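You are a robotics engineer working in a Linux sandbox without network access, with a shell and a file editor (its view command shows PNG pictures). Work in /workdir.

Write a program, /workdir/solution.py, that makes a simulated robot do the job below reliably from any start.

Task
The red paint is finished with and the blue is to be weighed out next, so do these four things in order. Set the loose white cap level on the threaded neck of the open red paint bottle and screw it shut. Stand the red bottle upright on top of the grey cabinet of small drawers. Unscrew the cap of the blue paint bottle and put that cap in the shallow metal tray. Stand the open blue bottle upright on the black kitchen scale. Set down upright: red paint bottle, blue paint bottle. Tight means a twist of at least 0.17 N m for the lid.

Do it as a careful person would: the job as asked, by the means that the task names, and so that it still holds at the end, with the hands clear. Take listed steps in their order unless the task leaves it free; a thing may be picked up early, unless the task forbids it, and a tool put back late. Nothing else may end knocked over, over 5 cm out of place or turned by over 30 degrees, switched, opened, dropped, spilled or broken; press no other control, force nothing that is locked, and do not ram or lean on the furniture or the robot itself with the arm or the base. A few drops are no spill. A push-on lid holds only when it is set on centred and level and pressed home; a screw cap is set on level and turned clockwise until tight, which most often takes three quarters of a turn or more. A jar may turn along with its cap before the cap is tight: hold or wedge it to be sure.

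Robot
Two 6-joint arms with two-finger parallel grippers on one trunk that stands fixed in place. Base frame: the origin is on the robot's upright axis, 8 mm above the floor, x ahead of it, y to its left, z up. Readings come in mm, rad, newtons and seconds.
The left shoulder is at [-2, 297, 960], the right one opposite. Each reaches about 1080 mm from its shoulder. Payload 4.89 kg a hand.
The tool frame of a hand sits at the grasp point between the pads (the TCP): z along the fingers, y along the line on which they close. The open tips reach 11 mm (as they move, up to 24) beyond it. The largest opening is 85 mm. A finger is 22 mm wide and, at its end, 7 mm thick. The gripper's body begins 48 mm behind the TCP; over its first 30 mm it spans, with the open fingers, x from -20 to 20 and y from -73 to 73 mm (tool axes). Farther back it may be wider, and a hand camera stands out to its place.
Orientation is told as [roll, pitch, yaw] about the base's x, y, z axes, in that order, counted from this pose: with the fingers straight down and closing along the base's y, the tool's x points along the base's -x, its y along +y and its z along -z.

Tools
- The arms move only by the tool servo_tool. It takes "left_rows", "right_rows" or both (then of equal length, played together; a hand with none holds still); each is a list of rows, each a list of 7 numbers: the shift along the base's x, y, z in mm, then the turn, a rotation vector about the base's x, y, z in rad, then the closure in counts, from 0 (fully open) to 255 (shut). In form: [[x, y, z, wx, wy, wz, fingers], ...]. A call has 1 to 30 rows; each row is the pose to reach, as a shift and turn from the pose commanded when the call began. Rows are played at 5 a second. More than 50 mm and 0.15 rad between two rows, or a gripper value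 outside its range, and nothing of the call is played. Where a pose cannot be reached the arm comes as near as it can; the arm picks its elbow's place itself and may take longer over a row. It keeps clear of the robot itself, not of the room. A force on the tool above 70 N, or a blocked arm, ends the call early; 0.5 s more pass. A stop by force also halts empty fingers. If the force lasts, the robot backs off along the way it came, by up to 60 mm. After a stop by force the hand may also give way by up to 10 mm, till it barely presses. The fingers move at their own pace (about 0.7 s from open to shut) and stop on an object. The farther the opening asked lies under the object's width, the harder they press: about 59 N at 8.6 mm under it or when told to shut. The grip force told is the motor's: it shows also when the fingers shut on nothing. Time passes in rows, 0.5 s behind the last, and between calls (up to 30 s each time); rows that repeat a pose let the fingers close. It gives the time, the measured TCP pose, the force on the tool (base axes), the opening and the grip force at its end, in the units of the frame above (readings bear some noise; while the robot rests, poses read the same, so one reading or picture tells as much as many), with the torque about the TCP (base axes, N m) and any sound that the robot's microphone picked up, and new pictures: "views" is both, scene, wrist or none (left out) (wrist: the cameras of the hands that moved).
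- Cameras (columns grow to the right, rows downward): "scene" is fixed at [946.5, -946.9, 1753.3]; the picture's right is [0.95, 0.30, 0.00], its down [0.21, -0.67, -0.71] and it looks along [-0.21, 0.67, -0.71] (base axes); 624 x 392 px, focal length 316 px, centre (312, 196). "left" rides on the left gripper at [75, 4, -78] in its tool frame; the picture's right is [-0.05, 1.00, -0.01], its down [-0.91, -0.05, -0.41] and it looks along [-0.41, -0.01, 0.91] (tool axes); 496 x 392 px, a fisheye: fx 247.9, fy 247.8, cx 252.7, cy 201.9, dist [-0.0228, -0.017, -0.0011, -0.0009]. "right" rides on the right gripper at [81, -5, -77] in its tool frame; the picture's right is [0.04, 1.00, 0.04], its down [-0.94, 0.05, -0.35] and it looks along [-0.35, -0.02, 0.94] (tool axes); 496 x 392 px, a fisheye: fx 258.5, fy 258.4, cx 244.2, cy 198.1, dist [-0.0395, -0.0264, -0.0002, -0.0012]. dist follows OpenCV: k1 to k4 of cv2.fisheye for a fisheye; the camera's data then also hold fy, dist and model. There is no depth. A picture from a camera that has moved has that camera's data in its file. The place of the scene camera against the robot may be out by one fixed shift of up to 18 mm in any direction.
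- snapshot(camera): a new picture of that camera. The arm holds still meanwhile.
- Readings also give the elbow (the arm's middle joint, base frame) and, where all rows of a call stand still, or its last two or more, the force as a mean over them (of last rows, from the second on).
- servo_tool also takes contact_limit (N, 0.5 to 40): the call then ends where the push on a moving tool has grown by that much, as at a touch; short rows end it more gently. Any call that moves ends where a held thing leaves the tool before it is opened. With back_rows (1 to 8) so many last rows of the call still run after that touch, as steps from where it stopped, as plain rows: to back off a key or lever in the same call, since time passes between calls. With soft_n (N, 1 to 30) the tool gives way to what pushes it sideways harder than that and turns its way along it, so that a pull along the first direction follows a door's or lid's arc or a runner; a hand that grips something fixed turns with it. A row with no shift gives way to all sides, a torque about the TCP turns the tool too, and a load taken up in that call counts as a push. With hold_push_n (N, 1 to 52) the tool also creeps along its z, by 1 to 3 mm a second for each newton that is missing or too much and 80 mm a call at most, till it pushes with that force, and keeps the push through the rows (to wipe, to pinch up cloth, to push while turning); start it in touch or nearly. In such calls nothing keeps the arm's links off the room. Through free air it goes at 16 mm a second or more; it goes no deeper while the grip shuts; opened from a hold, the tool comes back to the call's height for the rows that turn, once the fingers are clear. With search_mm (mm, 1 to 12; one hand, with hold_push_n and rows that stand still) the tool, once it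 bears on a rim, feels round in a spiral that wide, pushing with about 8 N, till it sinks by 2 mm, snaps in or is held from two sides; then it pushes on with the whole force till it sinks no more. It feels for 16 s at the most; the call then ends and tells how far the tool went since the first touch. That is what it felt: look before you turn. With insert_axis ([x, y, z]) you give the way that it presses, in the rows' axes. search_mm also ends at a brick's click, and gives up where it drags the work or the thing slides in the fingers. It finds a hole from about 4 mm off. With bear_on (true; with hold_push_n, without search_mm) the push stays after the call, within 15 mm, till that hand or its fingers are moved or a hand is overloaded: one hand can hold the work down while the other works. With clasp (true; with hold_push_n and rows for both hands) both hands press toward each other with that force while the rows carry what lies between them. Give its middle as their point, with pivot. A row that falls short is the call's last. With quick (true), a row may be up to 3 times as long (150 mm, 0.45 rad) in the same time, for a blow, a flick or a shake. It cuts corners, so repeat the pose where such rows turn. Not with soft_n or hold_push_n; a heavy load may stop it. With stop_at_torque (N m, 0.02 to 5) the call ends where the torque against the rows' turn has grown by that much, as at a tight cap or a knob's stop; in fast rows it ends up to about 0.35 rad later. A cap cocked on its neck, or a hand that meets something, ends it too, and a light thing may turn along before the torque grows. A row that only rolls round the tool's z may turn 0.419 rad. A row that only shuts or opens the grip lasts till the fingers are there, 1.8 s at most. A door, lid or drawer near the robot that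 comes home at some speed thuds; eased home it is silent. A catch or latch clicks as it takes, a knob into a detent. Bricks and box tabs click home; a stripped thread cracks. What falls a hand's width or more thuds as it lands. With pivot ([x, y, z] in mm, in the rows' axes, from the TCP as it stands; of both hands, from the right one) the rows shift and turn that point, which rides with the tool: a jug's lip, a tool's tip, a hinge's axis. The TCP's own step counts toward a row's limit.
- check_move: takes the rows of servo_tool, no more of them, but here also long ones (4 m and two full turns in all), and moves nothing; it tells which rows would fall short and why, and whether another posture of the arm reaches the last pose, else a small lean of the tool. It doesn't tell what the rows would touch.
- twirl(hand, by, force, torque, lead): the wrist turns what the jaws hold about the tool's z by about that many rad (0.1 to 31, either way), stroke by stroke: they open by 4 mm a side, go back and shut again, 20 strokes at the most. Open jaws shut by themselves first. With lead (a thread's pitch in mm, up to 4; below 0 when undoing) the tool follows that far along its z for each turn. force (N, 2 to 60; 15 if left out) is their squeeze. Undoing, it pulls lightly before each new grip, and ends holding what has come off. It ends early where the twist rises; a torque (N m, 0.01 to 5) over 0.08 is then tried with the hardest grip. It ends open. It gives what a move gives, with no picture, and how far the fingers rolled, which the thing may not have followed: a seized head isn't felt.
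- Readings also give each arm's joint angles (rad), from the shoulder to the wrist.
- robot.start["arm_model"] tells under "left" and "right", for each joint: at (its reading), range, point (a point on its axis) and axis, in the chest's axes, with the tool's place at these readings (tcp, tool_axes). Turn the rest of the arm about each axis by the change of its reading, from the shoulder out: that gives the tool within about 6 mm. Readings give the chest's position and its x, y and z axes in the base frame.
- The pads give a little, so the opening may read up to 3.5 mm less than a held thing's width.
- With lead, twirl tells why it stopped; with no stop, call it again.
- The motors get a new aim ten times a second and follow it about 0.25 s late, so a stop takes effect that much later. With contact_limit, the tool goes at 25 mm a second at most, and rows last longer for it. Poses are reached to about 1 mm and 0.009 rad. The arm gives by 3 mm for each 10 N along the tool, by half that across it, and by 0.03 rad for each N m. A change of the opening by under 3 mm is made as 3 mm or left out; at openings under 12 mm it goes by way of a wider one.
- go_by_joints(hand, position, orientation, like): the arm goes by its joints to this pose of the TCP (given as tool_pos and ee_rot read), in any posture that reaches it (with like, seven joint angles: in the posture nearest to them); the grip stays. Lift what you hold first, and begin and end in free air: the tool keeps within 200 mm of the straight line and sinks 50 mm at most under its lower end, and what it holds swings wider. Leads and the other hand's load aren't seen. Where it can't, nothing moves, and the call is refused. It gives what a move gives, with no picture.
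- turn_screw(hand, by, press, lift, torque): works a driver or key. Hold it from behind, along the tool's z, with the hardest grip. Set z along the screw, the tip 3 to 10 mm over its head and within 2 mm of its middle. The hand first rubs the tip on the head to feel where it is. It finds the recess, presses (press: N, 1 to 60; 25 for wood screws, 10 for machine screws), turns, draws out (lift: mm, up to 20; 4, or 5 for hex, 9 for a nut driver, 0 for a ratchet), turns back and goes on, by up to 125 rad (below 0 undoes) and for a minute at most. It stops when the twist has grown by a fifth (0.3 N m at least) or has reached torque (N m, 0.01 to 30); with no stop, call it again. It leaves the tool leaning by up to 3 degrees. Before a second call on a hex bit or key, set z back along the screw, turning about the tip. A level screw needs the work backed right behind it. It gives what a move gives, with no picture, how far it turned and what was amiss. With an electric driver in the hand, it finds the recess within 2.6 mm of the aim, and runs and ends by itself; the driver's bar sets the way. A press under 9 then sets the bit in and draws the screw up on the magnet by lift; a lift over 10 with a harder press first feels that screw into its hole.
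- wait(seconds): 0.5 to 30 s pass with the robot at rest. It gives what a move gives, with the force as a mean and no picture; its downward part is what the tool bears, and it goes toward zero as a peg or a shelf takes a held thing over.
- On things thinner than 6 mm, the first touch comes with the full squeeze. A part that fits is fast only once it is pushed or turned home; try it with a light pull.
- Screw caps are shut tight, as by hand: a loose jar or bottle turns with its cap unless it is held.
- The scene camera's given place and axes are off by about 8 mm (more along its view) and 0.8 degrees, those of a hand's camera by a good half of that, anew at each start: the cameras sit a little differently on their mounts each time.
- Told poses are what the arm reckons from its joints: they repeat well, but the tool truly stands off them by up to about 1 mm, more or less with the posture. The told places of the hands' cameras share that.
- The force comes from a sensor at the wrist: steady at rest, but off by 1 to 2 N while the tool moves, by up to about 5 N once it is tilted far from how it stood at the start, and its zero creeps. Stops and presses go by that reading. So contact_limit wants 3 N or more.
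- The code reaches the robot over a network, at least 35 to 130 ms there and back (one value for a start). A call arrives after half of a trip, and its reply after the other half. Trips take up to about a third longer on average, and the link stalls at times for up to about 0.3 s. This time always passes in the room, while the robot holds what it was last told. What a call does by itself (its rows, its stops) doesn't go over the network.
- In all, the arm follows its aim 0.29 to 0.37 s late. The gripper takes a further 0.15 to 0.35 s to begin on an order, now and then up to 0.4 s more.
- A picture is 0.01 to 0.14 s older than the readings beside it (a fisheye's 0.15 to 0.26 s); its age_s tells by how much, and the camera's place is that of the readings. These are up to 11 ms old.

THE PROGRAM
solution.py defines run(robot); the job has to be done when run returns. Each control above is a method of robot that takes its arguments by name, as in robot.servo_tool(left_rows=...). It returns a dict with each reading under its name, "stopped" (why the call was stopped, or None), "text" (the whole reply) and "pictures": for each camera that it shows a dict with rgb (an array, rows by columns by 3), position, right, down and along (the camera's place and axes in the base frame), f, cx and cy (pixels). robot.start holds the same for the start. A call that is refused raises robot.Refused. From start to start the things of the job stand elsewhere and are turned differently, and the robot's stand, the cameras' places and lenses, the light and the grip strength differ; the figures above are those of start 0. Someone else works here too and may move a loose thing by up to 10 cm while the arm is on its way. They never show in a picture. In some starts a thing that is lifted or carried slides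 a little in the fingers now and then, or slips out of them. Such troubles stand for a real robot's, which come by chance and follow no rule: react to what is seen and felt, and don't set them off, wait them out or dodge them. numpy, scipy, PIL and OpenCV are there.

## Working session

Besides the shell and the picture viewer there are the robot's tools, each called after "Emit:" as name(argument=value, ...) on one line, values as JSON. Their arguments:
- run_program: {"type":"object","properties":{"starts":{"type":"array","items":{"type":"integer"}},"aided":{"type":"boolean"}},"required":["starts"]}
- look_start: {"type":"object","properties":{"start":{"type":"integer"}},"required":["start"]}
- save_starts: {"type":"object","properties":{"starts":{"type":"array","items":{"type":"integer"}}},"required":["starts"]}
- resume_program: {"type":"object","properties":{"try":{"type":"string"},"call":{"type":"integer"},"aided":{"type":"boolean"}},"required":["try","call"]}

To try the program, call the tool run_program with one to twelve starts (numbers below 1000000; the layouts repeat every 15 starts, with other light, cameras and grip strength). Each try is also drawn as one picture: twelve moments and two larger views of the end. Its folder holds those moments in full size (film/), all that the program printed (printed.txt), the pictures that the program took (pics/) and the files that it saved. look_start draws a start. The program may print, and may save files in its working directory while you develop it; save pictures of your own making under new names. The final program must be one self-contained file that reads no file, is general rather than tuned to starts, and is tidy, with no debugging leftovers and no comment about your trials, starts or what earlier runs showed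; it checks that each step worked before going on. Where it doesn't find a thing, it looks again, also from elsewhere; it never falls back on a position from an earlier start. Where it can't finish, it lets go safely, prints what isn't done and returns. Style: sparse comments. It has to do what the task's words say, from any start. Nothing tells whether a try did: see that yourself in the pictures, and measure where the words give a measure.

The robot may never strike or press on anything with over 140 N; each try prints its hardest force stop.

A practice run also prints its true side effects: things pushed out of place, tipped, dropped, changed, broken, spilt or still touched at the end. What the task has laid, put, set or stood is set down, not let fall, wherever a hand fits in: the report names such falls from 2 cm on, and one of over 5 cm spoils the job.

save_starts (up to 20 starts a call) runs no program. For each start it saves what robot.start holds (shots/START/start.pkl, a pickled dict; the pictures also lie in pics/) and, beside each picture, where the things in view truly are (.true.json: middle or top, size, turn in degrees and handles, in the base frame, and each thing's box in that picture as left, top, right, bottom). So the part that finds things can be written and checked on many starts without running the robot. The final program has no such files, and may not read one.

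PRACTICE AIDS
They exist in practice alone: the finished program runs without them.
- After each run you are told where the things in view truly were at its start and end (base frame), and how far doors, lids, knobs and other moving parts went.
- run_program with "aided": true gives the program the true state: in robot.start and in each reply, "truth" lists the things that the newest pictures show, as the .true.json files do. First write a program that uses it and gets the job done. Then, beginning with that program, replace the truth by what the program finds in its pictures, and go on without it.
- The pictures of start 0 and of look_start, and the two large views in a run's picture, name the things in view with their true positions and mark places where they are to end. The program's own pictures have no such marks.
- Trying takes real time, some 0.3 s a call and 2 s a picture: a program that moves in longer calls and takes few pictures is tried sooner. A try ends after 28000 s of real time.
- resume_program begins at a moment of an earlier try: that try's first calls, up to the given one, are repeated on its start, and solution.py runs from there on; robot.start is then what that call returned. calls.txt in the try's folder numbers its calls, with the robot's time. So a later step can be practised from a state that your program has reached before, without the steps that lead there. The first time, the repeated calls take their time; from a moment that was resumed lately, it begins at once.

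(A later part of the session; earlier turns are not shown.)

```bash
cd /workdir && cat src/50_bench.py src/55_carry.py
```

```text
class Bench:
    """What is known of the workplace, and the looking that finds it out."""
    HUES = {"red": 0, "blue": -132}

    def __init__(self, rig):
        self.rig, self.solids, self.arm = rig, rig.solids, rig.arms["right"]
        self.mount = np.zeros(6)
        self.fallen = set()

    def views(self):
        pictures = self.rig.reply["pictures"].items()
        return [View(picture, self.rig.bodies(), self.mount if name == "right" else np.zeros(6)) for name, picture in pictures]

    def shoot(self):
        self.arm.play([self.arm.pose], views="wrist")
        view = self.views()[0]
        view.balance(self.feet(15, clear_of=("scale", "tray")))
        return view

    def feet(self, step, middle=None, reach=150, clear_of=()):
        """A lattice over all that a thing may stand on."""
        counter = self.solids["counter"]
        feet = counter.at(grid(*[np.arange(8 - half, half - 8, step) for half in COUNTER], [counter.height]))
        if middle is not None:
            feet = feet[norm((feet - middle)[:, :2]) < reach]
        for name in self.solids.keys() & set(clear_of):
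            feet = feet[self.solids[name].outside(feet) > 8]
        for name in self.solids.keys() & {"scale", "cabinet"}:
            feet[self.solids[name].outside(feet) < 0, 2] += self.solids[name].height
        return feet

    def bottles(self):
        return {name: solid for name, solid in self.solids.items() if isinstance(solid, Round) and name not in ("cap", self.rig.carried)}

    def free_spots(self, name, room=45):
        """Free places on the counter, those nearest to the named thing first."""
        feet = self.feet(25)
        feet = feet[self.solids["counter"].outside(feet) < -60]
        for other, solid in self.solids.items():
            if other not in (name, "counter"):
                feet = feet[solid.outside(feet) > room]
        return feet[np.argsort(norm(feet - self.solids[name].foot))]

    def touch(self, points, doubt, ignore=()):
        """Feel for the surface at one of these points with shut fingers; returns its height."""
        arm = self.arm
        poses = np.vstack([poses_at(point + (FINGERTIP + doubt) * UP, grid(HEADINGS, [0], [0])) for point in points])
        arm.grip(0)
        arm.travel(poses, tightness(arm.clearance(poses, ignore=("counter", *ignore))) + 0.3 * arm.effort(poses))
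        if not arm.feel(-2 * doubt * UP):
            raise Trouble("nothing was felt under the fingers")
        height = arm.position[2] - FINGERTIP
        arm.line(shifted(arm.pose, 15 * UP))
        return height

    def look_at(self, point, distance, heading=None, slant=0.0, ignore=()):
        """Take a picture from the best place with a clear sight of the point."""
        arm = self.arm
        poses = poses_at(point, grid(HEADINGS, [-0.3, 0, 0.25, 0.5, 0.75], [0]))
        poses = np.vstack([shifted(poses, -tool_axes(poses) @ (arm.camera + distance * sight)) for sight in (arm.gaze, UP)])
        sights = poses[:, :3] + tool_axes(poses) @ arm.camera - point
        lines = point + np.linspace(0.1, 1, 12)[:, None, None] * sights
        gaps = [solid.distance(lines) for name, solid in self.solids.items() if name not in ignore and solid.height > 30]
        gaps += [norm(lines - centre) - radius for centre, radius in zip(*self.rig.partner(arm).body())]
        costs = tightness(arm.clearance(poses), 40) + np.clip(1 - np.min(gaps, (0, 1)) / 18, 0, 3) * 2
        costs += 2 * np.abs(np.arccos(np.clip(sights[:, 2] / distance, -1, 1)) - slant) + 0.1 * arm.effort(poses)
        if heading is not None:
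            costs += 0.7 * np.abs(wrap(poses[:, 3] - heading))
        arm.travel(poses, costs)
        return self.shoot()

    def furnish(self, views, place, margin):
        cabinet = Solid(place[:3], CABINET_HEIGHT, np.add(CABINET, 5), place[3], margin=margin)
        top = find_counter(views, cabinet)
        counter = Solid(top[:3] - COUNTER_HEIGHT * UP, COUNTER_HEIGHT, COUNTER, top[3], margin=0)
        wall = Solid(counter.at([0, COUNTER[1] + 500, 0]), 3000, (3000, 500), counter.yaw, margin=margin + 15)
        self.solids.update(cabinet=cabinet, counter=counter, wall=wall)

    def find_furniture(self):
        """A first idea of the cabinet, the counter and the wall, from afar."""
        places = grid(np.arange(250, 1100, 24), np.arange(-900, 900, 24), [COUNTER_HEIGHT], np.arange(-np.pi, np.pi, 0.11))
        ahead = (places[:, :2] * level(places[:, 3] + np.pi / 2)[:, :2]).sum(-1)
        places = places[(ahead > 400) & (norm(places[:, :2]) < 1100)]
        views = self.views()
        place, score = find_cabinet(views, places)
        for heading, enough in ((-0.5, 0.18), (0.5, 0.14)):
            if score < enough:
                self.arm.travel(np.r_[self.arm.pose[:3], heading, 0.4, 0])
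                self.arm.play([self.arm.pose], views="wrist")
                views += self.views()
                place, score = find_cabinet(views, places)
        if score < 0.11:
            raise Trouble("the cabinet is not to be seen")
        self.furnish(views, place, 45)

    def overview(self, turn=0.0):
        counter = self.solids["counter"]
        return [self.look_at(counter.at([u, -105, counter.height]), 450, counter.yaw + np.pi / 2 + turn) for u in (-310, 10, 330)]

    def explore(self):
        """Measure the furniture from close by, find the things on it, and calibrate the hand's camera."""
        views, cabinet = self.overview(), self.solids["cabinet"]
        feet = cabinet.at(grid(np.arange(-200, 201, 20), np.arange(-60, 61, 20), [0]))
        place, score = find_cabinet(views[:2], np.c_[feet, np.full(len(feet), cabinet.yaw)])
        if score < 0.15:
            raise Trouble("the cabinet is not where it seemed to be")
        self.furnish(views, place, 10)
        self.take_stock(views, "cap")
        place[2] = self.calibrate()
        self.furnish(views, climb(cabinet_score(views[:2], 25, 1.2), place, (3, 3, 0, 0.01))[0], 10)
        self.take_stock(views)

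    def calibrate(self):
        """Correct the camera's mount from sightings of the loose cap and a touch beside it; returns the counter's height."""
        facing = self.solids["counter"].yaw + np.pi / 2
        self.locate("cap")
        spots = self.free_spots("cap")
        height = self.touch(spots[self.solids["cap"].outside(spots) > 35][:5], 35)
        for name in self.solids.keys() - {"shelf", "mast", "counter"}:
            self.solids[name].foot[2] += height - self.top
        self.solids["counter"].foot[2] = height - COUNTER_HEIGHT
        for _ in range(3):
            sightings = []
            for turn, slant, distance in ((-1.4, 0, 280), (0, 0.7, 250), (1.4, 0, 280), (0.3, 0.3, 220)):
                view = self.locate("cap", distance, facing + turn, slant)
                sightings.append((view, view.project(self.solids["cap"].foot + 14 * UP)))
            foot = self.solids["cap"].foot

            def misses(unknowns):
                self.mount[:] = unknowns[3:]
                pixels = [view.project(foot + unknowns[:3] + 14 * UP) - pixel for view, pixel in sightings]
                return np.r_[np.ravel(pixels) / 0.35, unknowns[2] / 0.7, self.mount[:3] / 2.5, self.mount[3:] / 0.005]

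            fit = least_squares(misses, np.zeros(9), x_scale=[1] * 6 + [0.002] * 3)
            if norm(misses(fit.x)) < 7:
                foot[:2] += fit.x[:2]
                return height
            self.mount[:] = 0
        raise Trouble("the sightings of the cap do not agree")

    def take_stock(self, views, *extra):
        for name in ("scale", "tray", "bottles", *extra):
            self.spot(name, views)

    def spot(self, name, views, middle=None):
        """Look for a thing in these views, near the middle if there is one; True if it is there."""
        tall = [self.solids["cabinet"]]
        if name == "scale":
            found = find_scale(views, self.feet(10, middle, clear_of=("cabinet",)) * [1, 1, 0] + self.top * UP)
        elif name == "tray":
            found = find_tray(views, self.feet(8, middle, clear_of=("cabinet", "scale")))
        elif name == "cap":
            tall += [replace(bottle, radius=21) for bottle in self.bottles().values()]
            found = find_cap(views, self.feet(4, middle, clear_of=("cabinet", "tray", *self.bottles())), tall, name in self.fallen)
        else:
            feet = self.feet(4, middle, clear_of=("tray",))
            return name in self.enter(find_bottles(views, feet, tall, bool(self.fallen - {"cap"})))
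        if found:
            self.solids[name] = found
        return bool(found)

    @property
    def top(self):
        return self.solids["counter"].foot[2] + COUNTER_HEIGHT

    def enter(self, found):
        """Match bottles to those already known; returns the names of those seen."""
        seen = {}
        pairs = [(abs(np.degrees(np.angle(new.colour / old.colour))) / 14 + norm(new.foot - old.foot) / 400, name, i)
                 for (name, old), (i, new) in product(self.bottles().items(), enumerate(found))]
        pairs += [(0.9 + abs(new.hue - hue) / 50, name, i) for (name, hue), (i, new) in product(self.HUES.items(), enumerate(found))
                  if name not in self.solids and new.capped == (name == "blue")]
        for cost, name, i in sorted(pairs):
            if cost < 1.35 and name not in seen and i not in seen.values():
                seen[name] = i
        for i, new in enumerate(found):
            name = next((name for name in seen if seen[name] == i), f"bottle {len(self.solids)}")
            self.solids[name] = new
        return seen

    def locate(self, name, distance=260, heading=None, slant=0.2):
        """Find a thing afresh from close by, searching wider if need be; returns the view that shows it."""
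        misses = 0
        for _ in range(8):
            known = self.solids.get(name)
            if known and misses % 3 < 2:
                view = self.look_at(known.foot + known.height / 2 * UP, distance + 120 * (misses % 3), heading, slant, (name,))
                if not self.spot(name, [view], known.foot):
                    misses, heading = misses + 1, self.arm.pose[3] + 1.2
                elif norm(self.solids[name].foot - known.foot) < 30:
                    return view
            else:
                if misses > 3:
                    self.fallen.add(name)
                self.take_stock(self.overview((0.7, -0.7, 0)[misses // 3 % 3]), *{name} & {"cap"})
                misses += 3 - misses % 3
        raise Trouble(f"the {name} is not to be found")
GRIP_HEIGHT, STAND_OFF = 66, 110


@dataclass
class Grasp:
    """A pose for taking a thing, the point of it that it is to rest on, and the lean for setting it down."""
    pose: np.ndarray
    foot: np.ndarray
    end_lean: float

    def stances(self, feet):
        """The poses that set the thing down on these feet."""
        angles = grid(HEADINGS, [self.end_lean], [self.pose[5]])
        offsets = tool_axes(poses_at(self.foot, angles)) @ ((self.foot - self.pose[:3]) @ tool_axes(self.pose))
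        return np.vstack([poses_at(foot - offsets, angles) for foot in feet])


class Carrier:
    """Picks bottles and caps up and sets them down with the hand that looks."""

    def __init__(self, bench):
        self.bench, self.rig, self.solids, self.arm = bench, bench.rig, bench.solids, bench.arm
        self.grasp = None

    def cramp(self, name, poses, ignore=(), others=None):
        """The cost of coming in along the fingers to each pose, and of lifting from it."""
        stops = ((6 * UP, 0, 7), (25 * UP, 0, 7), (0, STAND_OFF / 2, 0), (0, STAND_OFF, 0))
        conditions = dict(ignore=(name, *ignore), opening=2 * self.solids[name].radius + 18, load=NO_LOAD, others=others)
        return sum(tightness(self.arm.clearance(backed(shifted(poses, rise), back), leeway=leeway, **conditions))
                   for rise, back, leeway in stops) / 2

    @staticmethod
    def bottle_grasps(foot, lean=0.45, roll=0):
        return poses_at(foot + GRIP_HEIGHT * UP, grid(HEADINGS, [lean], [roll]))

    @staticmethod
    def low_grasps(foot, headings=HEADINGS, lean=0, roll=0, offset=0):
        """Poses with the fingertips just above what a low thing lies on."""
        tips = foot + level(headings) * (4 * np.sin(lean) - offset) + (2.5 + 11 * abs(np.sin(lean))) * UP
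        return backed(poses_at(tips, np.c_[headings, np.tile([lean, roll], (len(tips), 1))]), FINGERTIP)

    def pick(self, name, options):
        """Stand off from the cheapest grasp till the thing is seen to keep still there, then take it."""
        arm, blind = self.arm, []
        size = 2 * self.solids[name].radius
        arm.grip(size + 18)
        for _ in range(5):
            known = self.solids[name]
            grasps, costs = zip(*options(known))
            poses = np.array([grasp.pose for grasp in grasps])
            costs += 0.05 * arm.effort(poses) + sum(3 * (np.abs(wrap(poses[:, 3] - heading)) < 0.8) for heading in blind)
            chosen = arm.travel(backed(poses, STAND_OFF), costs)
            if not self.bench.spot(name, [self.bench.shoot()], known.foot):
                blind.append(poses[chosen, 3])
                self.bench.locate(name)
            elif norm(self.solids[name].foot - known.foot) < 8 and self.solids[name].up @ known.up > 0.95:
                break
            if abs(self.solids[name].up[2]) != abs(known.up[2]):
                raise Trouble(f"{name}: it lies otherwise than it seemed to")
        else:
            raise Trouble(f"{name}: not seen in front of the fingers")
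        grasp = list(options(self.solids[name]))[chosen][0]
        arm.reach_in(grasp.pose, 55)
        if abs(arm.grip(size - 5) - size) > 4.5 or arm.empty:
            raise Trouble(f"{name}: not in the fingers")
        self.lift(name, grasp)

    def lift(self, name, grasp):
        thing, arm = self.solids[name], self.arm
        middle = thing.foot + thing.height / 2 * UP
        centres = middle + np.outer([-1, 0, 1], thing.up) * max(thing.half[0], thing.height / 2 - thing.radius)
        self.rig.carried, self.grasp = name, grasp
        arm.load = np.c_[(centres - arm.pose[:3]) @ tool_axes(arm.pose), np.full(3, thing.radius)]
        arm.line(shifted(arm.pose, 18 * UP))

    def release(self, foot, spare=18):
        thing = self.solids[self.rig.carried]
        thing.foot, thing.up = foot, (tool_axes(self.arm.pose) @ tool_axes(self.grasp.pose).T @ thing.up).round(2)
        self.rig.carried, self.arm.load = None, NO_LOAD
        self.arm.grip(2 * thing.radius + spare)

    def put(self, name, feet, support=None, later=lambda poses: 0):
        arm = self.arm
        poses, feet = self.grasp.stances(feet), np.repeat(feet, len(HEADINGS), 0)
        costs = self.cramp(name, poses) + 0.1 * arm.effort(poses) + norm(feet - feet[0]) / 100 + later(poses)
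        chosen = arm.travel(shifted(poses, 25 * UP), costs)
        view = self.bench.shoot()
        if support and stands_still(view, self.solids[support]) < 0.15:
            raise Trouble(f"the {support} has moved")
        if not arm.feel(-33 * UP):
            raise Trouble(f"{name}: nothing was felt under it")
        self.release(feet[chosen])
        arm.line(backed(poses[chosen], STAND_OFF))
        if not self.bench.spot(name, [self.bench.shoot()], feet[chosen]):
            self.bench.locate(name)
        if norm(self.solids[name].foot - feet[chosen]) > 20:
            raise Trouble(f"{name}: not where it was put")

    def move_bottle(self, name, feet, support=None):
        def options(bottle):
            for lean, roll in product((0.45, 0.25, 0.65, 0.85), (0, np.pi)):
                poses = self.bottle_grasps(bottle.foot, lean, roll)
                ends = Grasp(poses[0], bottle.foot, lean).stances(feet)
                spins = np.abs(self.arm.solve(poses)[0][:, 5, None] - self.arm.solve(ends)[0][:, 5])
                costs = self.cramp(name, poses) + (self.cramp(name, ends) + 0.15 * spins).min(1) + abs(lean - 0.45) + roll / 4
                yield from zip((Grasp(pose, bottle.foot, lean) for pose in poses), costs)

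        self.pick(name, options)
        self.put(name, feet, support)
        if self.solids[name].up[2] < 1:
            raise Trouble(f"the {name} bottle does not stand")

    def pick_cap(self):
        def options(cap):
            poses = self.low_grasps(cap.foot)
            return zip((Grasp(pose, cap.foot, 0) for pose in poses), self.cramp("cap", poses))

        self.pick("cap", options)

    def tip_up(self, name):
        """Give a fallen thing a quarter turn; where it lies too cramped for that, lay it somewhere roomier."""
        feet = self.bench.free_spots(name, 60)[:60:5]
        offset = 0 if name == "cap" else 13

        def options(thing):
            headings = HEADINGS if thing.up[2] else bearing(-thing.up[None])
            reach = thing.radius if thing.up[2] else CAP_HEIGHT / 2 if name == "cap" else thing.half[0] + thing.radius
            for lean, roll in product(np.arange(-0.6, 1, 0.19), (0, np.pi)):
                poses = self.low_grasps(thing.foot, headings, lean, roll, offset)
                costs = self.cramp(name, poses)
                turned = [Grasp(pose, thing.foot + thing.height / 2 * UP + reach * level(pose[3]), lean - np.pi / 2) for pose in poses]
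                yield from zip(turned, costs + self.cramp(name, turned[0].stances(feet)).min() + 1000 * (lean < 0))
                yield from zip((Grasp(pose, thing.foot, lean) for pose in poses), costs + 8 + abs(lean))

        def later(poses):
            spots = np.repeat(feet, len(HEADINGS), 0)
            return np.min([self.cramp(name, self.low_grasps(spots, poses[:, 3], *angles, offset))
                           for angles in ((0.54, 0), (0.73, np.pi))], 0) * (self.grasp.end_lean == self.grasp.pose[4])

        self.pick(name, options)
        self.put(name, feet, later=later)

    def stand_up(self, name):
        """Find the thing, and stand it up if it has fallen over."""
        self.bench.locate(name)
        for _ in range(6):
            if self.solids[name].up[2] == 1:
                self.bench.fallen.discard(name)
                return
            self.tip_up(name)
        raise Trouble(f"{name}: it cannot be stood up")
```

```bash
cd /workdir && cat src/60_job.py dev/hook.py
```

```text
HOLD_HEIGHT = 58
CAP_GRIP = 10


class Job:
    def __init__(self, robot):
        self.rig = Rig(robot)
        self.bench, self.solids = Bench(self.rig), self.rig.solids
        self.carrier = Carrier(self.bench)
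        self.holder, self.worker = self.rig.arms["left"], self.rig.arms["right"]
        self.rim_height = None

    # Holding a bottle while its cap is turned

    def ready_holder(self):
        """Turn the holding hand over, so that it can reach in level with its camera on top."""
        arm = self.holder
        arm.opening = 70
        arm.travel(np.array([330, 250, 1300, 0, 0, 0.0]))
        gates = grid([330, 370, 410], [60, 100], [1200, 1250], [-0.9], [1.42], [np.pi])
        swings = np.linspace(arm.joints, arm.solve(gates, flipped=True)[0], 20)
        room = arm.joint_clearance(swings.reshape(-1, 6)).reshape(20, -1).min(0)
        arm.flip_to(gates[np.minimum(room, arm.clearance(gates, flipped=True) + 50).argmax()])

    def let_go(self):
        arm = self.holder
        if arm.opening < 70:
            arm.grip(70)
            arm.line(backed(arm.pose, 70))
        rests = grid([250, 320, 390], [200, 280, 360, 440], [1150, 1300], [-0.3, 0.2, 0.7], [0.9, 1.42, 2.0], [np.pi])
        costs = tightness(arm.clearance(rests), 30) - self.solids["counter"].outside(rests[:, :3]) / 200
        arm.travel(rests, costs + 0.1 * arm.effort(rests))

    def hold_options(self, foot, name):
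        """Poses for holding a bottle there, how cramped they are for both hands, and which would cover the loose cap."""
        holder, worker = self.holder, self.worker
        poses = poses_at(foot + HOLD_HEIGHT * UP, grid(HEADINGS, [np.pi / 2 - 0.06], [np.pi]))
        turning = np.vstack([poses_at(foot + z * UP, grid(HEADINGS[1::2], [0], [0])) for z in (110, 150)])
        room = np.min([holder.clearance(backed(poses, back), ignore=(name, "cap", "counter"), opening=70, others=NOBODY)
                       for back in (0, 35, 70)], 0)
        costs, covers = tightness(room), np.zeros(len(poses), bool)
        for i in np.nonzero(costs < 100)[0]:
            centres, radii = holder.spheres(holder.solve(poses[i:i + 1])[0], 70, NO_LOAD)
            links = centres[0, :17], radii[:17]
            costs[i] += tightness(np.sort(worker.clearance(turning, others=links, ignore=(name,), opening=40))[2])
            if costs[i] < 100 and "cap" in self.solids and self.rig.carried != "cap":
                held = np.vstack([centres[0], foot + [[0], [40], [80]] * UP]), np.r_[radii, 25, 25, 25]
                fetching = self.carrier.low_grasps(self.solids["cap"].foot)
                covers[i] = np.sort(self.carrier.cramp("cap", fetching, (name,), held))[2] > 2
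        return poses, costs + 0.9 * covers, covers

    def make_room(self, name):
        """Carry the bottle to the nearest place where both hands can work on it, unless it stands well."""
        foot = self.solids[name].foot
        best, best_cost = foot, min(100, self.hold_options(foot, name)[1].min() - 1)
        for spot in self.bench.free_spots(name):
            cost = norm(spot - foot) / 400
            if cost < best_cost and norm(spot - self.holder.base) < 950:
                cost += self.hold_options(spot, name)[1].min()
                if cost < best_cost:
                    cost += self.carrier.cramp(name, self.carrier.bottle_grasps(spot)).min()
                if cost < best_cost:
                    best, best_cost = spot, cost
        if best_cost == 100:
            raise Trouble(f"there is no room to hold the {name} bottle")
        if best is not foot:
            self.carrier.move_bottle(name, [best])
        self.watch(name)

    def watch(self, name):
        """Check from straight above, and from across the holding hand, that the bottle has kept its place."""
        foot = self.solids[name].foot
        holds, costs, _ = self.hold_options(foot, name)
        poses = poses_at(foot + 190 * UP, grid(HEADINGS, [0], [0]))
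        facing = np.abs(wrap(HEADINGS - holds[costs.argmin(), 3] - np.pi))
        self.worker.travel(poses, tightness(self.worker.clearance(poses)) + facing + 0.15 * self.worker.effort(poses))
        if not self.bench.spot(name, [self.bench.shoot()], foot) or norm(self.solids[name].foot - foot) > 10:
            raise Trouble(f"the {name} bottle has moved")

    def hold(self, name):
        arm = self.holder
        poses, costs, _ = self.hold_options(self.solids[name].foot, name)
        pose = poses[arm.travel(backed(poses, 70), costs + 0.05 * arm.effort(poses))]
        self.watch(name)
        arm.reach_in(np.r_[self.solids[name].foot + HOLD_HEIGHT * UP, pose[3:]], 55)
        if not 29 < arm.grip(0) < 41:
            raise Trouble(f"the {name} bottle is not held")
        self.watch(name)

    # Caps

    def touch_top(self, name):
        foot = self.solids[name].foot
        return self.bench.touch([foot + 102 * UP], 16, (name,))

    def twirl(self, by, torque):
        arm = self.worker
        reply = self.rig.call("twirl", hand=arm.name, by=by, force=30, lead=4.0 if by > 0 else -4.0, torque=torque)
        arm.resync()
        arm.opening = arm.width
        return reply["stopped"] or ""

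    def unscrew(self, name):
        """Take the cap off a held bottle."""
        arm, top = self.worker, self.touch_top(name)
        arm.grip(42)
        if arm.feel((top + CAP_GRIP - arm.pose[2]) * UP, 5):
            raise Trouble("the fingers did not get down beside the cap")
        if "come off" not in self.twirl(-14, 1.0) or not 20.5 < arm.grip(19) < 28:
            raise Trouble("the cap did not come off")
        foot = arm.pose[:3] - (CAP_GRIP + CAP_HEIGHT) * UP
        self.solids["cap"] = Round.posed(CAP, foot, UP, margin=3)
        self.carrier.lift("cap", Grasp(arm.pose, foot, 0))

    def seat_cap(self, rim):
        """Slip the cap over the neck, feeling round for it if the cap comes down on the rim."""
        arm = self.worker
        poses = poses_at(rim + 45 * UP, grid(HEADINGS, [0], [0]))
        arm.travel(poses, tightness(arm.clearance(poses, ignore=("red",))) + 0.3 * arm.effort(poses))
        self.bench.shoot()
        touched = arm.feel(-33 * UP)
        print("seat", touched, arm.position - rim)
        if touched and arm.position[2] > rim[2] + 21:
            arm.play([arm.pose] * 3, hold_push_n=8, search_mm=7)
            print("searched", arm.position - rim)
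        if not touched or arm.position[2] > rim[2] + 21:
            arm.line(np.r_[rim + 45 * UP, arm.pose[3:]])
            raise Trouble("the cap did not go onto the neck")
        self.carrier.release(rim, 8)
        del self.solids["cap"]

    def tray_poses(self, spots, busy):
        """Poses, as upright as the reach allows, that put the cap down on these spots; their spots and their costs."""
        arm, options = self.worker, []
        for lean in np.arange(0, 1.25, 0.15):
            angles = grid(HEADINGS, [lean], HEADINGS[::2] if lean else [0])
            places = np.repeat(spots, len(angles), 0)
            poses = backed(np.c_[places + 12 * np.sin(lean) * UP, np.tile(angles, (len(spots), 1))], CAP_GRIP + CAP_HEIGHT)
            room = np.min([arm.clearance(shifted(poses, z * UP), opening=31, load=NO_LOAD) for z in (0, 20, 45)], 0)
            places, poses, room = places[room > 0], poses[room > 0], room[room > 0]
            if len(poses):
                fingers = sum(busy(places + side * tool_axes(poses)[:, :, 1] * [1, 1, 0]) for side in (-18, 18))
                costs = tightness(room, 8) + 3 * lean + 0.1 * arm.effort(poses) + busy(places) + fingers / 6
                options.append((poses, places, costs))
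                if costs.min() < 3 * lean + 1.2:
                    break
        if not options:
            raise Trouble("the tray is out of reach")
        return [np.concatenate(part) for part in zip(*options)]

    def lay_in_tray(self, views):
        arm, tray = self.worker, self.solids["tray"]
        spots = tray.at(grid(np.arange(-36, 37, 12), np.arange(-18, 19, 12), [3]))
        least, usual = np.percentile(clutter(views, spots), [0, 50])
        for allowed in (6, 6, 15):
            poses, places, costs = self.tray_poses(spots, lambda spots: (clutter(views, spots) - least) / (usual - least))
            chosen = arm.travel(shifted(poses, 45 * UP), costs)
            if stands_still(self.bench.shoot(), tray) < 0.12:
                raise Trouble("the tray has moved")
            if not arm.feel(-55 * UP):
                raise Trouble("the tray was not felt")
            print("tray at", arm.position[2] - poses[chosen, 2], arm.pose[3:])
            if arm.position[2] < poses[chosen, 2] + allowed:
                self.carrier.release(places[chosen], 7)
            arm.line(shifted(poses[chosen], 45 * UP))
            if not self.rig.carried:
                self.bench.shoot()
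                del self.solids["cap"]
                return
            spots = spots[norm(spots - places[chosen]) > 18]
        raise Trouble("the cap does not go down into the tray")

    # The steps

    def survey(self):
        self.bench.find_furniture()
        if not self.holder.flipped:
            self.ready_holder()
        self.let_go()
        self.bench.explore()

    def cap_red(self):
        arm = self.worker
        if "cap" in self.bench.fallen:
            self.carrier.stand_up("cap")
        self.carrier.stand_up("red")
        self.make_room("red")
        top = self.touch_top("red")
        self.rim_height = self.rim_height or top
        capped = top > self.rim_height + 2
        _, costs, covers = self.hold_options(self.solids["red"].foot, "red")
        if covers[costs.argmin()] and not capped:
            self.carrier.pick_cap()
        self.watch("red")
        self.hold("red")
        if capped:
            self.unscrew("red")
        elif not self.rig.carried:
            self.carrier.pick_cap()
        self.seat_cap(np.r_[self.solids["red"].foot[:2], self.rim_height])
        outcome = self.twirl(12, 0.32)
        arm.grip(42)
        arm.line(shifted(arm.pose, 30 * UP))
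        proud = self.touch_top("red") - self.rim_height
        print("top over rim", proud, self.rim_height - self.bench.top)
        arm.line(shifted(arm.pose, 40 * UP))
        if "rose to the torque" not in outcome or not 2 < proud < 5.2:
            raise Trouble("the cap is not screwed home")

    def shelve_red(self):
        cabinet = self.solids["cabinet"]
        self.let_go()
        self.carrier.stand_up("red")
        if cabinet.outside(self.solids["red"].foot) > -30:
            self.carrier.move_bottle("red", cabinet.at(grid([0, -50, 50, -100, 100], [-10], [cabinet.height])))

    def uncap_blue(self):
        facing = self.solids["counter"].yaw + np.pi / 2
        views = [self.bench.locate("tray", 260, facing + turn, 0.45) for turn in (0, -1.5)]
        self.bench.spot("tray", views, self.solids["tray"].foot)
        self.carrier.stand_up("blue")
        if self.solids["blue"].capped:
            self.make_room("blue")
            self.hold("blue")
            self.unscrew("blue")
        else:
            self.carrier.stand_up("cap")
            self.carrier.pick_cap()
        self.lay_in_tray(views)

    def weigh_blue(self):
        self.let_go()
        self.carrier.stand_up("blue")
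        self.bench.locate("scale", 420)
        pan = self.solids["scale"].at([0, 18, SCALE_HEIGHT])
        if norm(self.solids["blue"].foot - pan) > 35:
            self.carrier.move_bottle("blue", [pan], "scale")

    def recover(self):
        """Empty both hands safely and bring them clear."""
        arm, name = self.worker, self.rig.carried
        if name:
            self.solids[name].foot = np.r_[arm.position[:2], self.bench.top]
            if arm.empty:
                self.rig.carried, arm.load = None, NO_LOAD
                self.bench.fallen.add(name)
            else:
                self.carrier.put(name, self.bench.free_spots(name)[:40:4])
        arm.grip(max(arm.width, min(arm.width + 20, 60)))
        if arm.clearance(arm.pose[None]) < 15:
            arm.line(backed(arm.pose, 70))
        if "counter" in self.solids and self.holder.flipped:
            self.let_go()
            self.bench.take_stock(self.bench.overview(), *self.bench.fallen & {"cap"})

    def attempt(self, step):
        for _ in range(5):
            try:
                step()
                return True
            except Trouble as trouble:
                print(f"{step.__name__}: {trouble}")
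            for _ in range(3):
                try:
                    self.recover()
                    break
                except Trouble as trouble:
                    print(f"recovering: {trouble}")
        return False


def run(robot):
    job = Job(robot)
    steps = [(job.survey, "finding the things"),
             (job.cap_red, "screwing the cap on the red bottle"),
             (job.shelve_red, "standing the red bottle on the cabinet"),
             (job.uncap_blue, "putting the blue bottle's cap in the tray"),
             (job.weigh_blue, "standing the blue bottle on the scale")]
    for i, (step, _) in enumerate(steps):
        if not job.attempt(step):
            print("Not done:", "; ".join(text for _, text in steps[i:]))
            return
    print("Done.")
import traceback as _tb, time as _time, pickle as _pickle, builtins as _builtins
np.set_printoptions(precision=1, suppress=True, linewidth=200)
_call, _LOG = Rig.call, open("log.txt", "w")
TRUTH, SHOTS = {}, []


def print(*a, **k):
    a = [round(float(x), 2) if isinstance(x, (float, np.floating)) else x for x in a]
    if "file" not in k:
        _builtins.print("PRINT", *a, file=_LOG, flush=True)
        if not (str(a[0]).endswith(":") or ": " in str(a[0]) or a[0] == "Done."):
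            return
    _builtins.print(*a, **k)


def _logged(self, tool, **arguments):
    where = [f.name for f in _tb.extract_stack()[:-1] if f.filename.endswith("solution.py")][2:]
    self.count = getattr(self, "count", 0) + 1
    try:
        reply = _call(self, tool, **arguments)
    except Trouble as t:
        print(self.count, tool, "REFUSED", t, file=_LOG, flush=True)
        raise
    hand = arguments.get("hand") or ("left" if "left_rows" in arguments else "right")
    r = self.reply
    a = lambda k: np.array(r[f"{hand}_{k}"])
    extra = {k: v for k, v in arguments.items() if not k.endswith("rows") and k not in ("like", "orientation", "position", "hand", "views", "contact_limit")}
    stop = (reply.get("stopped") or "")
    stop = "touch" if "force on the tool changed" in stop else stop
    print(self.count, f"t{r['time']:.0f}", ">".join(w for w in where if w not in ("play", "follow", "_spot_logged", "spot")), hand[0], len(arguments.get(hand + "_rows", [])), extra or "",
          a("tool_pos").round().astype(int), "w", a("grip_width"), "gf", int(a("finger_force")), "STOP " + stop if stop else "", file=_LOG)
    text = " | ".join(l for l in reply["text"].split("\n") if l.strip() and not l.startswith(("left_", "right_", "chest", "time", "picture", "left joints allow", "right joints allow", "stopped in row")))
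    if text:
        print("    TEXT", text[:400], file=_LOG)
    if not reply.get("stopped") and tool == "servo_tool" and "hold_push_n" not in arguments:
        arm = self.arms[hand]
        goal = arm.aim + arguments[hand + "_rows"][-1][:3]
        if norm(goal - a("tool_pos")) > 2.5:
            print("    SHORT", goal, np.round(a("joint angles"), 2).tolist(), a("ee_rot"), file=_LOG)
    if reply.get("pictures"):
        SHOTS.append(dict(n=self.count, where=where, reply={k: v for k, v in self.reply.items() if k != "arm_model"}, carried=self.carried,
                          solids={k: vars(s).copy() for k, s in self.solids.items()}, mount=_BENCH[0].mount.copy(), pose=self.arms["right"].pose.copy()))
        with open("shots.pkl", "ab") as f:
            _pickle.dump(SHOTS[-1] if len(SHOTS) > 1 else dict(SHOTS[-1], start=self.robot.start), f)
    for t in reply.get("truth", []):
        if t["name"] in ("red paint bottle", "blue paint bottle", "lid", "scrap tray", "kitchen scale"):
            c = np.array(t["centre"], float)
            near = norm(c - r["right_tool_pos"]) < 70 and self.carried
            if t["name"] == "lid" and not near and t["tilt"] < 3 and abs(c[2] - 893) < 20:
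                continue
            if near:
                w = self.arms["right"]
                v = ((c - w.position) @ w.axes).round()
                key, state = "held " + t["name"], (v, t["tilt"])
            else:
                key, state = t["name"] + (str(int(c[2] > 1000)) if t["name"] == "lid" else ""), (c, t["tilt"])
            old = TRUTH.get(key)
            if old is None or norm(old[0] - state[0]) > 2.5 or abs(old[1] - state[1]) > 2:
                TRUTH[key] = state
                print("    truth", key, state[0], "tilt", state[1], file=_LOG)
    _LOG.flush()
    return reply


Rig.call = _logged
_spot, _init, _BENCH = Bench.spot, Bench.__init__, []


def _init_logged(self, rig):
    _init(self, rig)
    _BENCH.append(self)


def _spot_logged(self, name, views, middle=None):
    ok = _spot(self, name, views, middle)
    s = self.solids.get(name)
    print("    spot", name, ok, s.foot if s else "", " ".join(f"{k}:{b.foot.round().astype(int)[:2]}h{b.hue:.0f}{'c' if b.capped else 'o'}{b.quality:.2f}" for k, b in self.bottles().items()) if name == "bottles" else round(getattr(s, "quality", 0), 2), file=_LOG, flush=True)
    return ok


Bench.spot, Bench.__init__ = _spot_logged, _init_logged
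```

```bash
cd /workdir && cat dev/sim.py dev/data.py dev/t_fall.py dev/ed.py dev/show.py dev/fake.py; ls runs | tail -20; cat lg
```

```text
"""Kinematic stand-in for planning tests: perception by truth, contacts by known heights."""
import sys, time, traceback, io, contextlib
from data import *
from scipy.spatial.transform import Rotation
S=load_src(); UP=S.UP; norm=S.norm
D=datasets()
class World:
    class Refused(Exception): pass
    def __init__(self,n,seed):
        d=D[n]; T=d["truth"]; self.start=dict(d["start"]); self.rows=0; self.calls=0; self.carry=[]; self.mingap=(99,)
        rng=np.random.default_rng(seed); self.rng=rng
        cab=true_cab(S,T); self.z=z=cab.foot[2]; self.cab=cab
        c=lambda k: np.r_[T[k]["centre"][:2],z]
        self.th={}
        for k in T:
            if k.endswith("paint bottle"):
                self.th[k.split()[0]]=S.Bottle(c(k),102,radius=18,colour=1+0j,capped=not k.startswith("red"))
        if "violet" not in self.th and n in(0,3,4,8,14,11,6): pass
        self.th["cap"]=S.Solid(c("lid0"),16,radius=12,margin=3)
        self.th["scale"]=S.Solid(c("kitchen scale"),18,S.SCALE,np.radians(T["kitchen scale"]["yaw"]))
        self.th["tray"]=S.Solid(c("scrap tray"),22,S.TRAY,np.radians(T["scrap tray"]["yaw"]),margin=3,hollow=True)
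        first,vs=views_of(S,d); views=[v for tag,v in vs if tag.startswith("survey")]
        top=S.find_counter(views,cab)
        self.counter=S.Solid(top[:3]-800*UP,800,S.COUNTER,top[3],margin=0)
        self.moved=None
        if seed:
            for name in ("red","blue","cap"):
                self.shove(name,30,0)
            self.moved=["red","blue","cap","tray","scale"][seed%5]; self.shove(self.moved,100,50)
    def shove(self,name,hi,lo):
        s=self.th[name]; r=s.radius or max(s.half)
        for _ in range(200):
            f=s.foot+self.rng.uniform(lo,hi)*S.level(self.rng.uniform(0,7))
            pts=f[None] if s.radius else S.replace(s,foot=f).at(S.grid([-s.half[0],0,s.half[0]],[-s.half[1],0,s.half[1]],[0]))
            if self.counter.outside(pts).max()<-s.radius-15 and all(o.outside(pts).min()>s.radius+15 and S.replace(s,foot=f).outside(o.foot)>o.radius+15 for k,o in [*self.th.items(),("c",self.cab)] if k!=name):
                s.foot=f; return
    def set(self,arm,pose,opening=None):
        q,sp=arm.solve(pose[None]); n=arm.name
        r={n+"_tool_pos":pose[:3].tolist(),n+"_ee_rot":Rotation.from_matrix(S.tool_axes(pose)@S.DOWN).as_euler("xyz").tolist(),n+"_joint angles":np.insert(q[0],2,0).tolist()}
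        arm.rig.reply={**arm.rig.reply,**r}
        arm.pose,arm.aim,arm.aim_axes=pose.copy(),pose[:3].copy(),S.tool_axes(pose)
W=None
def near(arm):
    for k,s in W.th.items():
        if s.radius and norm((s.foot-arm.position)[:2])<(6 if k!=arm.rig.carried else 1e9) and -5<arm.position[2]-s.foot[2]<(118 if getattr(s,"capped",0) else 90 if s.height>50 else 40) or k==arm.rig.carried and arm.name=="right": return k
def play(self,poses,**o):
    poses=np.array(poses); W.rows+=len(poses); W.calls+=1
    q,sp=self.solve(poses)
    if sp.min()<-0.04: print("   LIMIT",self.name,round(sp.min(),2),[f.name for f in traceback.extract_stack()[-5:-1]])
    if len(poses)>1 and np.abs(np.diff(q,axis=0)).max()>1: print("   JUMP",self.name,[f.name for f in traceback.extract_stack()[-5:-1]])
    c=self.rig.carried if self.name=="right" else None
    if c: W.carry.append((len(poses),poses[:,2].max()-W.z,W.counter.outside(poses[:,:3]).max()))
    W.set(self,poses[-1]); k=near(self); w=self.opening
    if k: w=max(w,34.5 if k!="cap" and self.position[2]-W.th[k].foot[2]<90 or c in("red","blue") else 23.6)
    if c: w=max(self.opening,23.6 if c=="cap" else 34.5)
    self.rig.reply.update({self.name+"_grip_width":w,self.name+"_finger_force":20.*(w>self.opening)})
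    if c and c in W.th: W.th[c].foot=self.position-(S.tool_axes(self.pose)[:,2]*-26 if c=="cap" else 66*UP)
def feel(self,shift,force=4):
    who=traceback.extract_stack()[-2].name; goal=S.shifted(self.pose,shift); z=None
    if who=="touch_top":
        b=min((s for s in W.th.values() if isinstance(s,S.Bottle)),key=lambda s:norm((s.foot-self.position)[:2])); z=b.foot[2]+99.7+3.7*b.capped+23.5
    if who=="pick_cap": z=W.z+23.5
    if who=="seat_cap": z=W.z+99.7+15.2
    if who=="put_bottle": z=self.pose[2]-25
    if who=="lower_cap": z=W.z+1+26*np.cos(self.pose[4])+12*np.sin(self.pose[4])
    if z is not None: assert goal[2]<z<self.pose[2],(who,goal[2],z,self.pose[2]); goal[2]=z
    play(self,np.linspace(self.pose,goal,10)[1:]); return z is not None
def flip_to(self,pose): self.flipped=True; W.set(self,pose)
def twirl(self,by,torque):
    arm=self.worker; k=min(("red","blue"),key=lambda k:norm((W.th[k].foot-arm.position)[:2]))
    W.th[k].capped=by>0
    hs=S.poses_at(arm.pose[:3],S.grid(S.HEADINGS,[0],[0])); ok=arm.solve(hs)[1]>0
    W.set(arm,hs[W.rng.choice(np.nonzero(ok)[0])])
    if by>0: W.th.pop("cap",None); return "rose to the torque"
    W.th["cap"]=S.Solid(W.th[k].foot+88*UP,16,radius=12,margin=3); return "come off"
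def spot(self,name,views,middle=None):
    names=[k for k,s in W.th.items() if isinstance(s,S.Bottle) and k!=self.rig.carried] if name not in("scale","tray","cap") else [name]
    for k in names:
        if k in W.th: self.solids[k]=S.replace(W.th[k])
    return name in W.th
def furnish(self,margin):
    c=W.counter
    self.solids.update(cabinet=S.Solid(W.cab.foot,300,np.add(S.CABINET,5),W.cab.yaw,margin=margin),counter=c,wall=S.Solid(c.at([0,S.COUNTER[1]+500,0]),3000,(3000,500),c.yaw,margin=margin+15))
def explore(self):
    self.overview(); furnish(self,10); self.take_stock([], "cap")
    for turn, slant, distance in ((-1.4, 0, 280), (0, 0.7, 250), (1.4, 0, 280), (0.3, 0.3, 220)):
        self.locate("cap", distance, W.counter.yaw+np.pi/2 + turn, slant)
S.Arm.play,S.Arm.feel,S.Arm.flip_to,S.Job.twirl=play,feel,flip_to,twirl
S.Bench.spot,S.Bench.explore=spot,explore
S.Bench.find_furniture=lambda self:furnish(self,45)
S.Bench.shoot=lambda self:"view"
S.clutter=lambda views,spots:1+0.1*np.sin(spots[:,0]/9+W.z)*np.cos(spots[:,1]/7)
S.stands_still=lambda *a:1
exec(open("/workdir/dev/sim_patch.py").read())
def one(a):
    global W
    n,seed=a; W=World(n,seed); out=io.StringIO(); t=time.time()
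    with contextlib.redirect_stdout(out):
        try: S.run(W)
        except Exception: print("CRASH",traceback.format_exc()[-600:])
    lines=[l for l in out.getvalue().split("\n") if ": " in l or "LIMIT" in l or "JUMP" in l or "CRASH" in l or "Error" in l or "line" in l]
    c=np.array(W.carry or [(0,0,0)])
    return f"{n} seed {seed} {W.moved or ''} rows {W.rows} carry {c[:,0].sum():.0f} out {c[:,2].max():.0f} cpu {time.time()-t:.0f} "+" | ".join(dict.fromkeys(l[:110] for l in lines))[:420], not lines
if __name__=="__main__":
    from multiprocessing import Pool
    ns=list(D) if sys.argv[1]=="all" else [int(x) for x in sys.argv[1].split(",")]
    seeds=[int(x) for x in sys.argv[2].split(",")]
    with Pool(2) as p: res=p.map(one,[(n,s and s+1000*n) for s in seeds for n in ns],1)
    for r,ok in res:
        if not ok or len(sys.argv)>3: print(r)
    print(sum(ok for _,ok in res),"of",len(res),"clean")
import pickle, glob, re, numpy as np
from PIL import Image
def datasets():
    out = {}
    for f in sorted(glob.glob("/workdir/runs/00[89]_start*/data.pkl")):
        out[int(re.search(r"start(\d+)", f).group(1))] = pickle.load(open(f, "rb"))
    return dict(sorted(out.items()))
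def mont(ims, out, cols, scale=1.0):
    ims = [Image.fromarray(np.clip(np.asarray(i), 0, 255).astype(np.uint8)) for i in ims]
    ims = [i.resize((int(i.width*scale), int(i.height*scale)), Image.BICUBIC) for i in ims]
    w, h = max(i.width for i in ims), max(i.height for i in ims)
    W = Image.new('RGB', (w*cols, h*((len(ims)+cols-1)//cols)))
    for k, i in enumerate(ims): W.paste(i, (k % cols*w, k//cols*h))
    W.save(out)
from fake import *
def views_of(S, d, mount=None):
    """(start views dict, list of (tag, view))"""
    rig = S.Rig(Fake(d["start"]))
    def bodies():
        b = [a.body() for a in rig.arms.values()]
        return np.vstack([x[0] for x in b]), np.concatenate([x[1] for x in b])
    mounts = {c: np.zeros(6) for c in ("scene", "left", "right")}
    if mount is not None: mounts["right"] = mount
    first = {c: S.View(d["start"]["pictures"][c], bodies(), mounts[c]) for c in mounts}
    out = []
    for s in d.get("shots", []):
        rig.reply = {**rig.reply, **s["reply"]}
        out.append((s["tag"], S.View(s["pic"], bodies(), mounts[s["name"]])))
    return first, out
def true_cab(S, T):
    top = T["small parts cabinet top"]
    return S.Solid(np.array(top["top"]) - 300 * S.UP, 300, (200, 80), np.radians(top["yaw"]))
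def grey_of(S,v,cab):
    return np.nanmedian(v.read(v.rgb,cab.at(S.grid(np.arange(-230,730,15),np.arange(-300,-100,15),[0]))),0)
def paint_of(S,v,cab,foot):
    grey=grey_of(S,v,cab)
    ch=S.chroma(v,grey); ch=np.float32(np.dstack([ch.real,ch.imag]))
    col=np.nanmedian(v.read(ch,foot+S.grid([-5,0,5],[-5,0,5],[50,60])),0)@[1,1j]
    return S.paint_map(v,grey,col)
def shots_of(run):
    out=[]
    with open(f"/workdir/runs/{run}/shots.pkl","rb") as f:
        while True:
            try: out.append(pickle.load(f))
            except EOFError: return out
def bench_at(S, shots, shot):
    """Bench restored to the state of this shot, and its right view"""
    rig=S.Rig(Fake(shots[0]["start"])); b=S.Bench(rig)
    rig.reply={**rig.reply, **shot["reply"]}
    rig.solids.clear()
    for k,v in shot["solids"].items():
        cls=S.Round if "colour" in v or k=="cap" else S.Solid
        rig.solids[k]=cls(**{a:x for a,x in v.items() if a in cls.__dataclass_fields__})
    rig.carried=shot["carried"]; b.mount[:]=shot["mount"]; b.arm.pose=shot["pose"]
    v=b.views()[0]; v.balance(b.feet(15, clear_of=("scale","tray")))
    return b,v
from data import *
import time
S=load_src()
sh=shots_of("017_start5")
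for s in sh:
    if 28<s["n"]<62:
        b,v=bench_at(S,sh,s); t=time.time()
        f=S.find_bottles([v],b.feet(4,np.array([525,-646,0]),clear_of=("tray",)),[b.solids["cabinet"]],True)
        print(s["n"],[(x.foot.round().tolist(),round(np.degrees(x.yaw)),x.up[2],x.capped,round(x.hue),round(x.quality,2)) for x in f],round(time.time()-t,1))
def sub(f, a, b, n=1):
    f='/workdir/src/'+f; s=open(f).read(); assert s.count(a)>=1, (f,a); open(f,'w').write(s.replace(a,b) if n==0 else s.replace(a,b,n))
def cut(f, a, b, new):
    f='/workdir/src/'+f; s=open(f).read(); i=s.index(a); j=s.index(b,i) if b else len(s); open(f,'w').write(s[:i]+new+s[j:])
import sys
from data import *
# show.py run cols scale n1 n2 ...
sh=shots_of(sys.argv[1]); ns=[int(x) for x in sys.argv[4:]]
mont([next(iter(s["reply"]["pictures"].values()))["rgb"] for n in ns for s in sh if s["n"]==n],"/workdir/tmp/m.png",int(sys.argv[2]),float(sys.argv[3]))
import sys, pickle, glob, types, importlib.util, numpy as np
sys.path.insert(0,'/workdir/dev')
def load_src(extra=()):
    m = types.ModuleType("sol"); sys.modules["sol"] = m
    exec(compile("\n\n".join(open(f).read() for f in sorted(glob.glob("/workdir/src/*.py")) + list(extra)), "sol", "exec"), m.__dict__)
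    return m
class Fake:
    class Refused(Exception): pass
    def __init__(self, start): self.start = start
np.set_printoptions(precision=2, suppress=True, linewidth=200)
009_start2
009_start3
009_start4
009_start6
009_start7
009_start8
009_start9
010_start0
011_start0
012_start0
013_start0
014_start0
015_start0
016_start1
016_start2
016_start3
017_start4
017_start5
017_start6
017_start9
#!/bin/bash
# lg RUN_startS from to
awk -v a=${2:-0} -v b=${3:-9999} '/^[0-9]/{n=$1} n>=a && n<=b' /workdir/runs/$1/log.txt | cut -c1-${4:-170}
```

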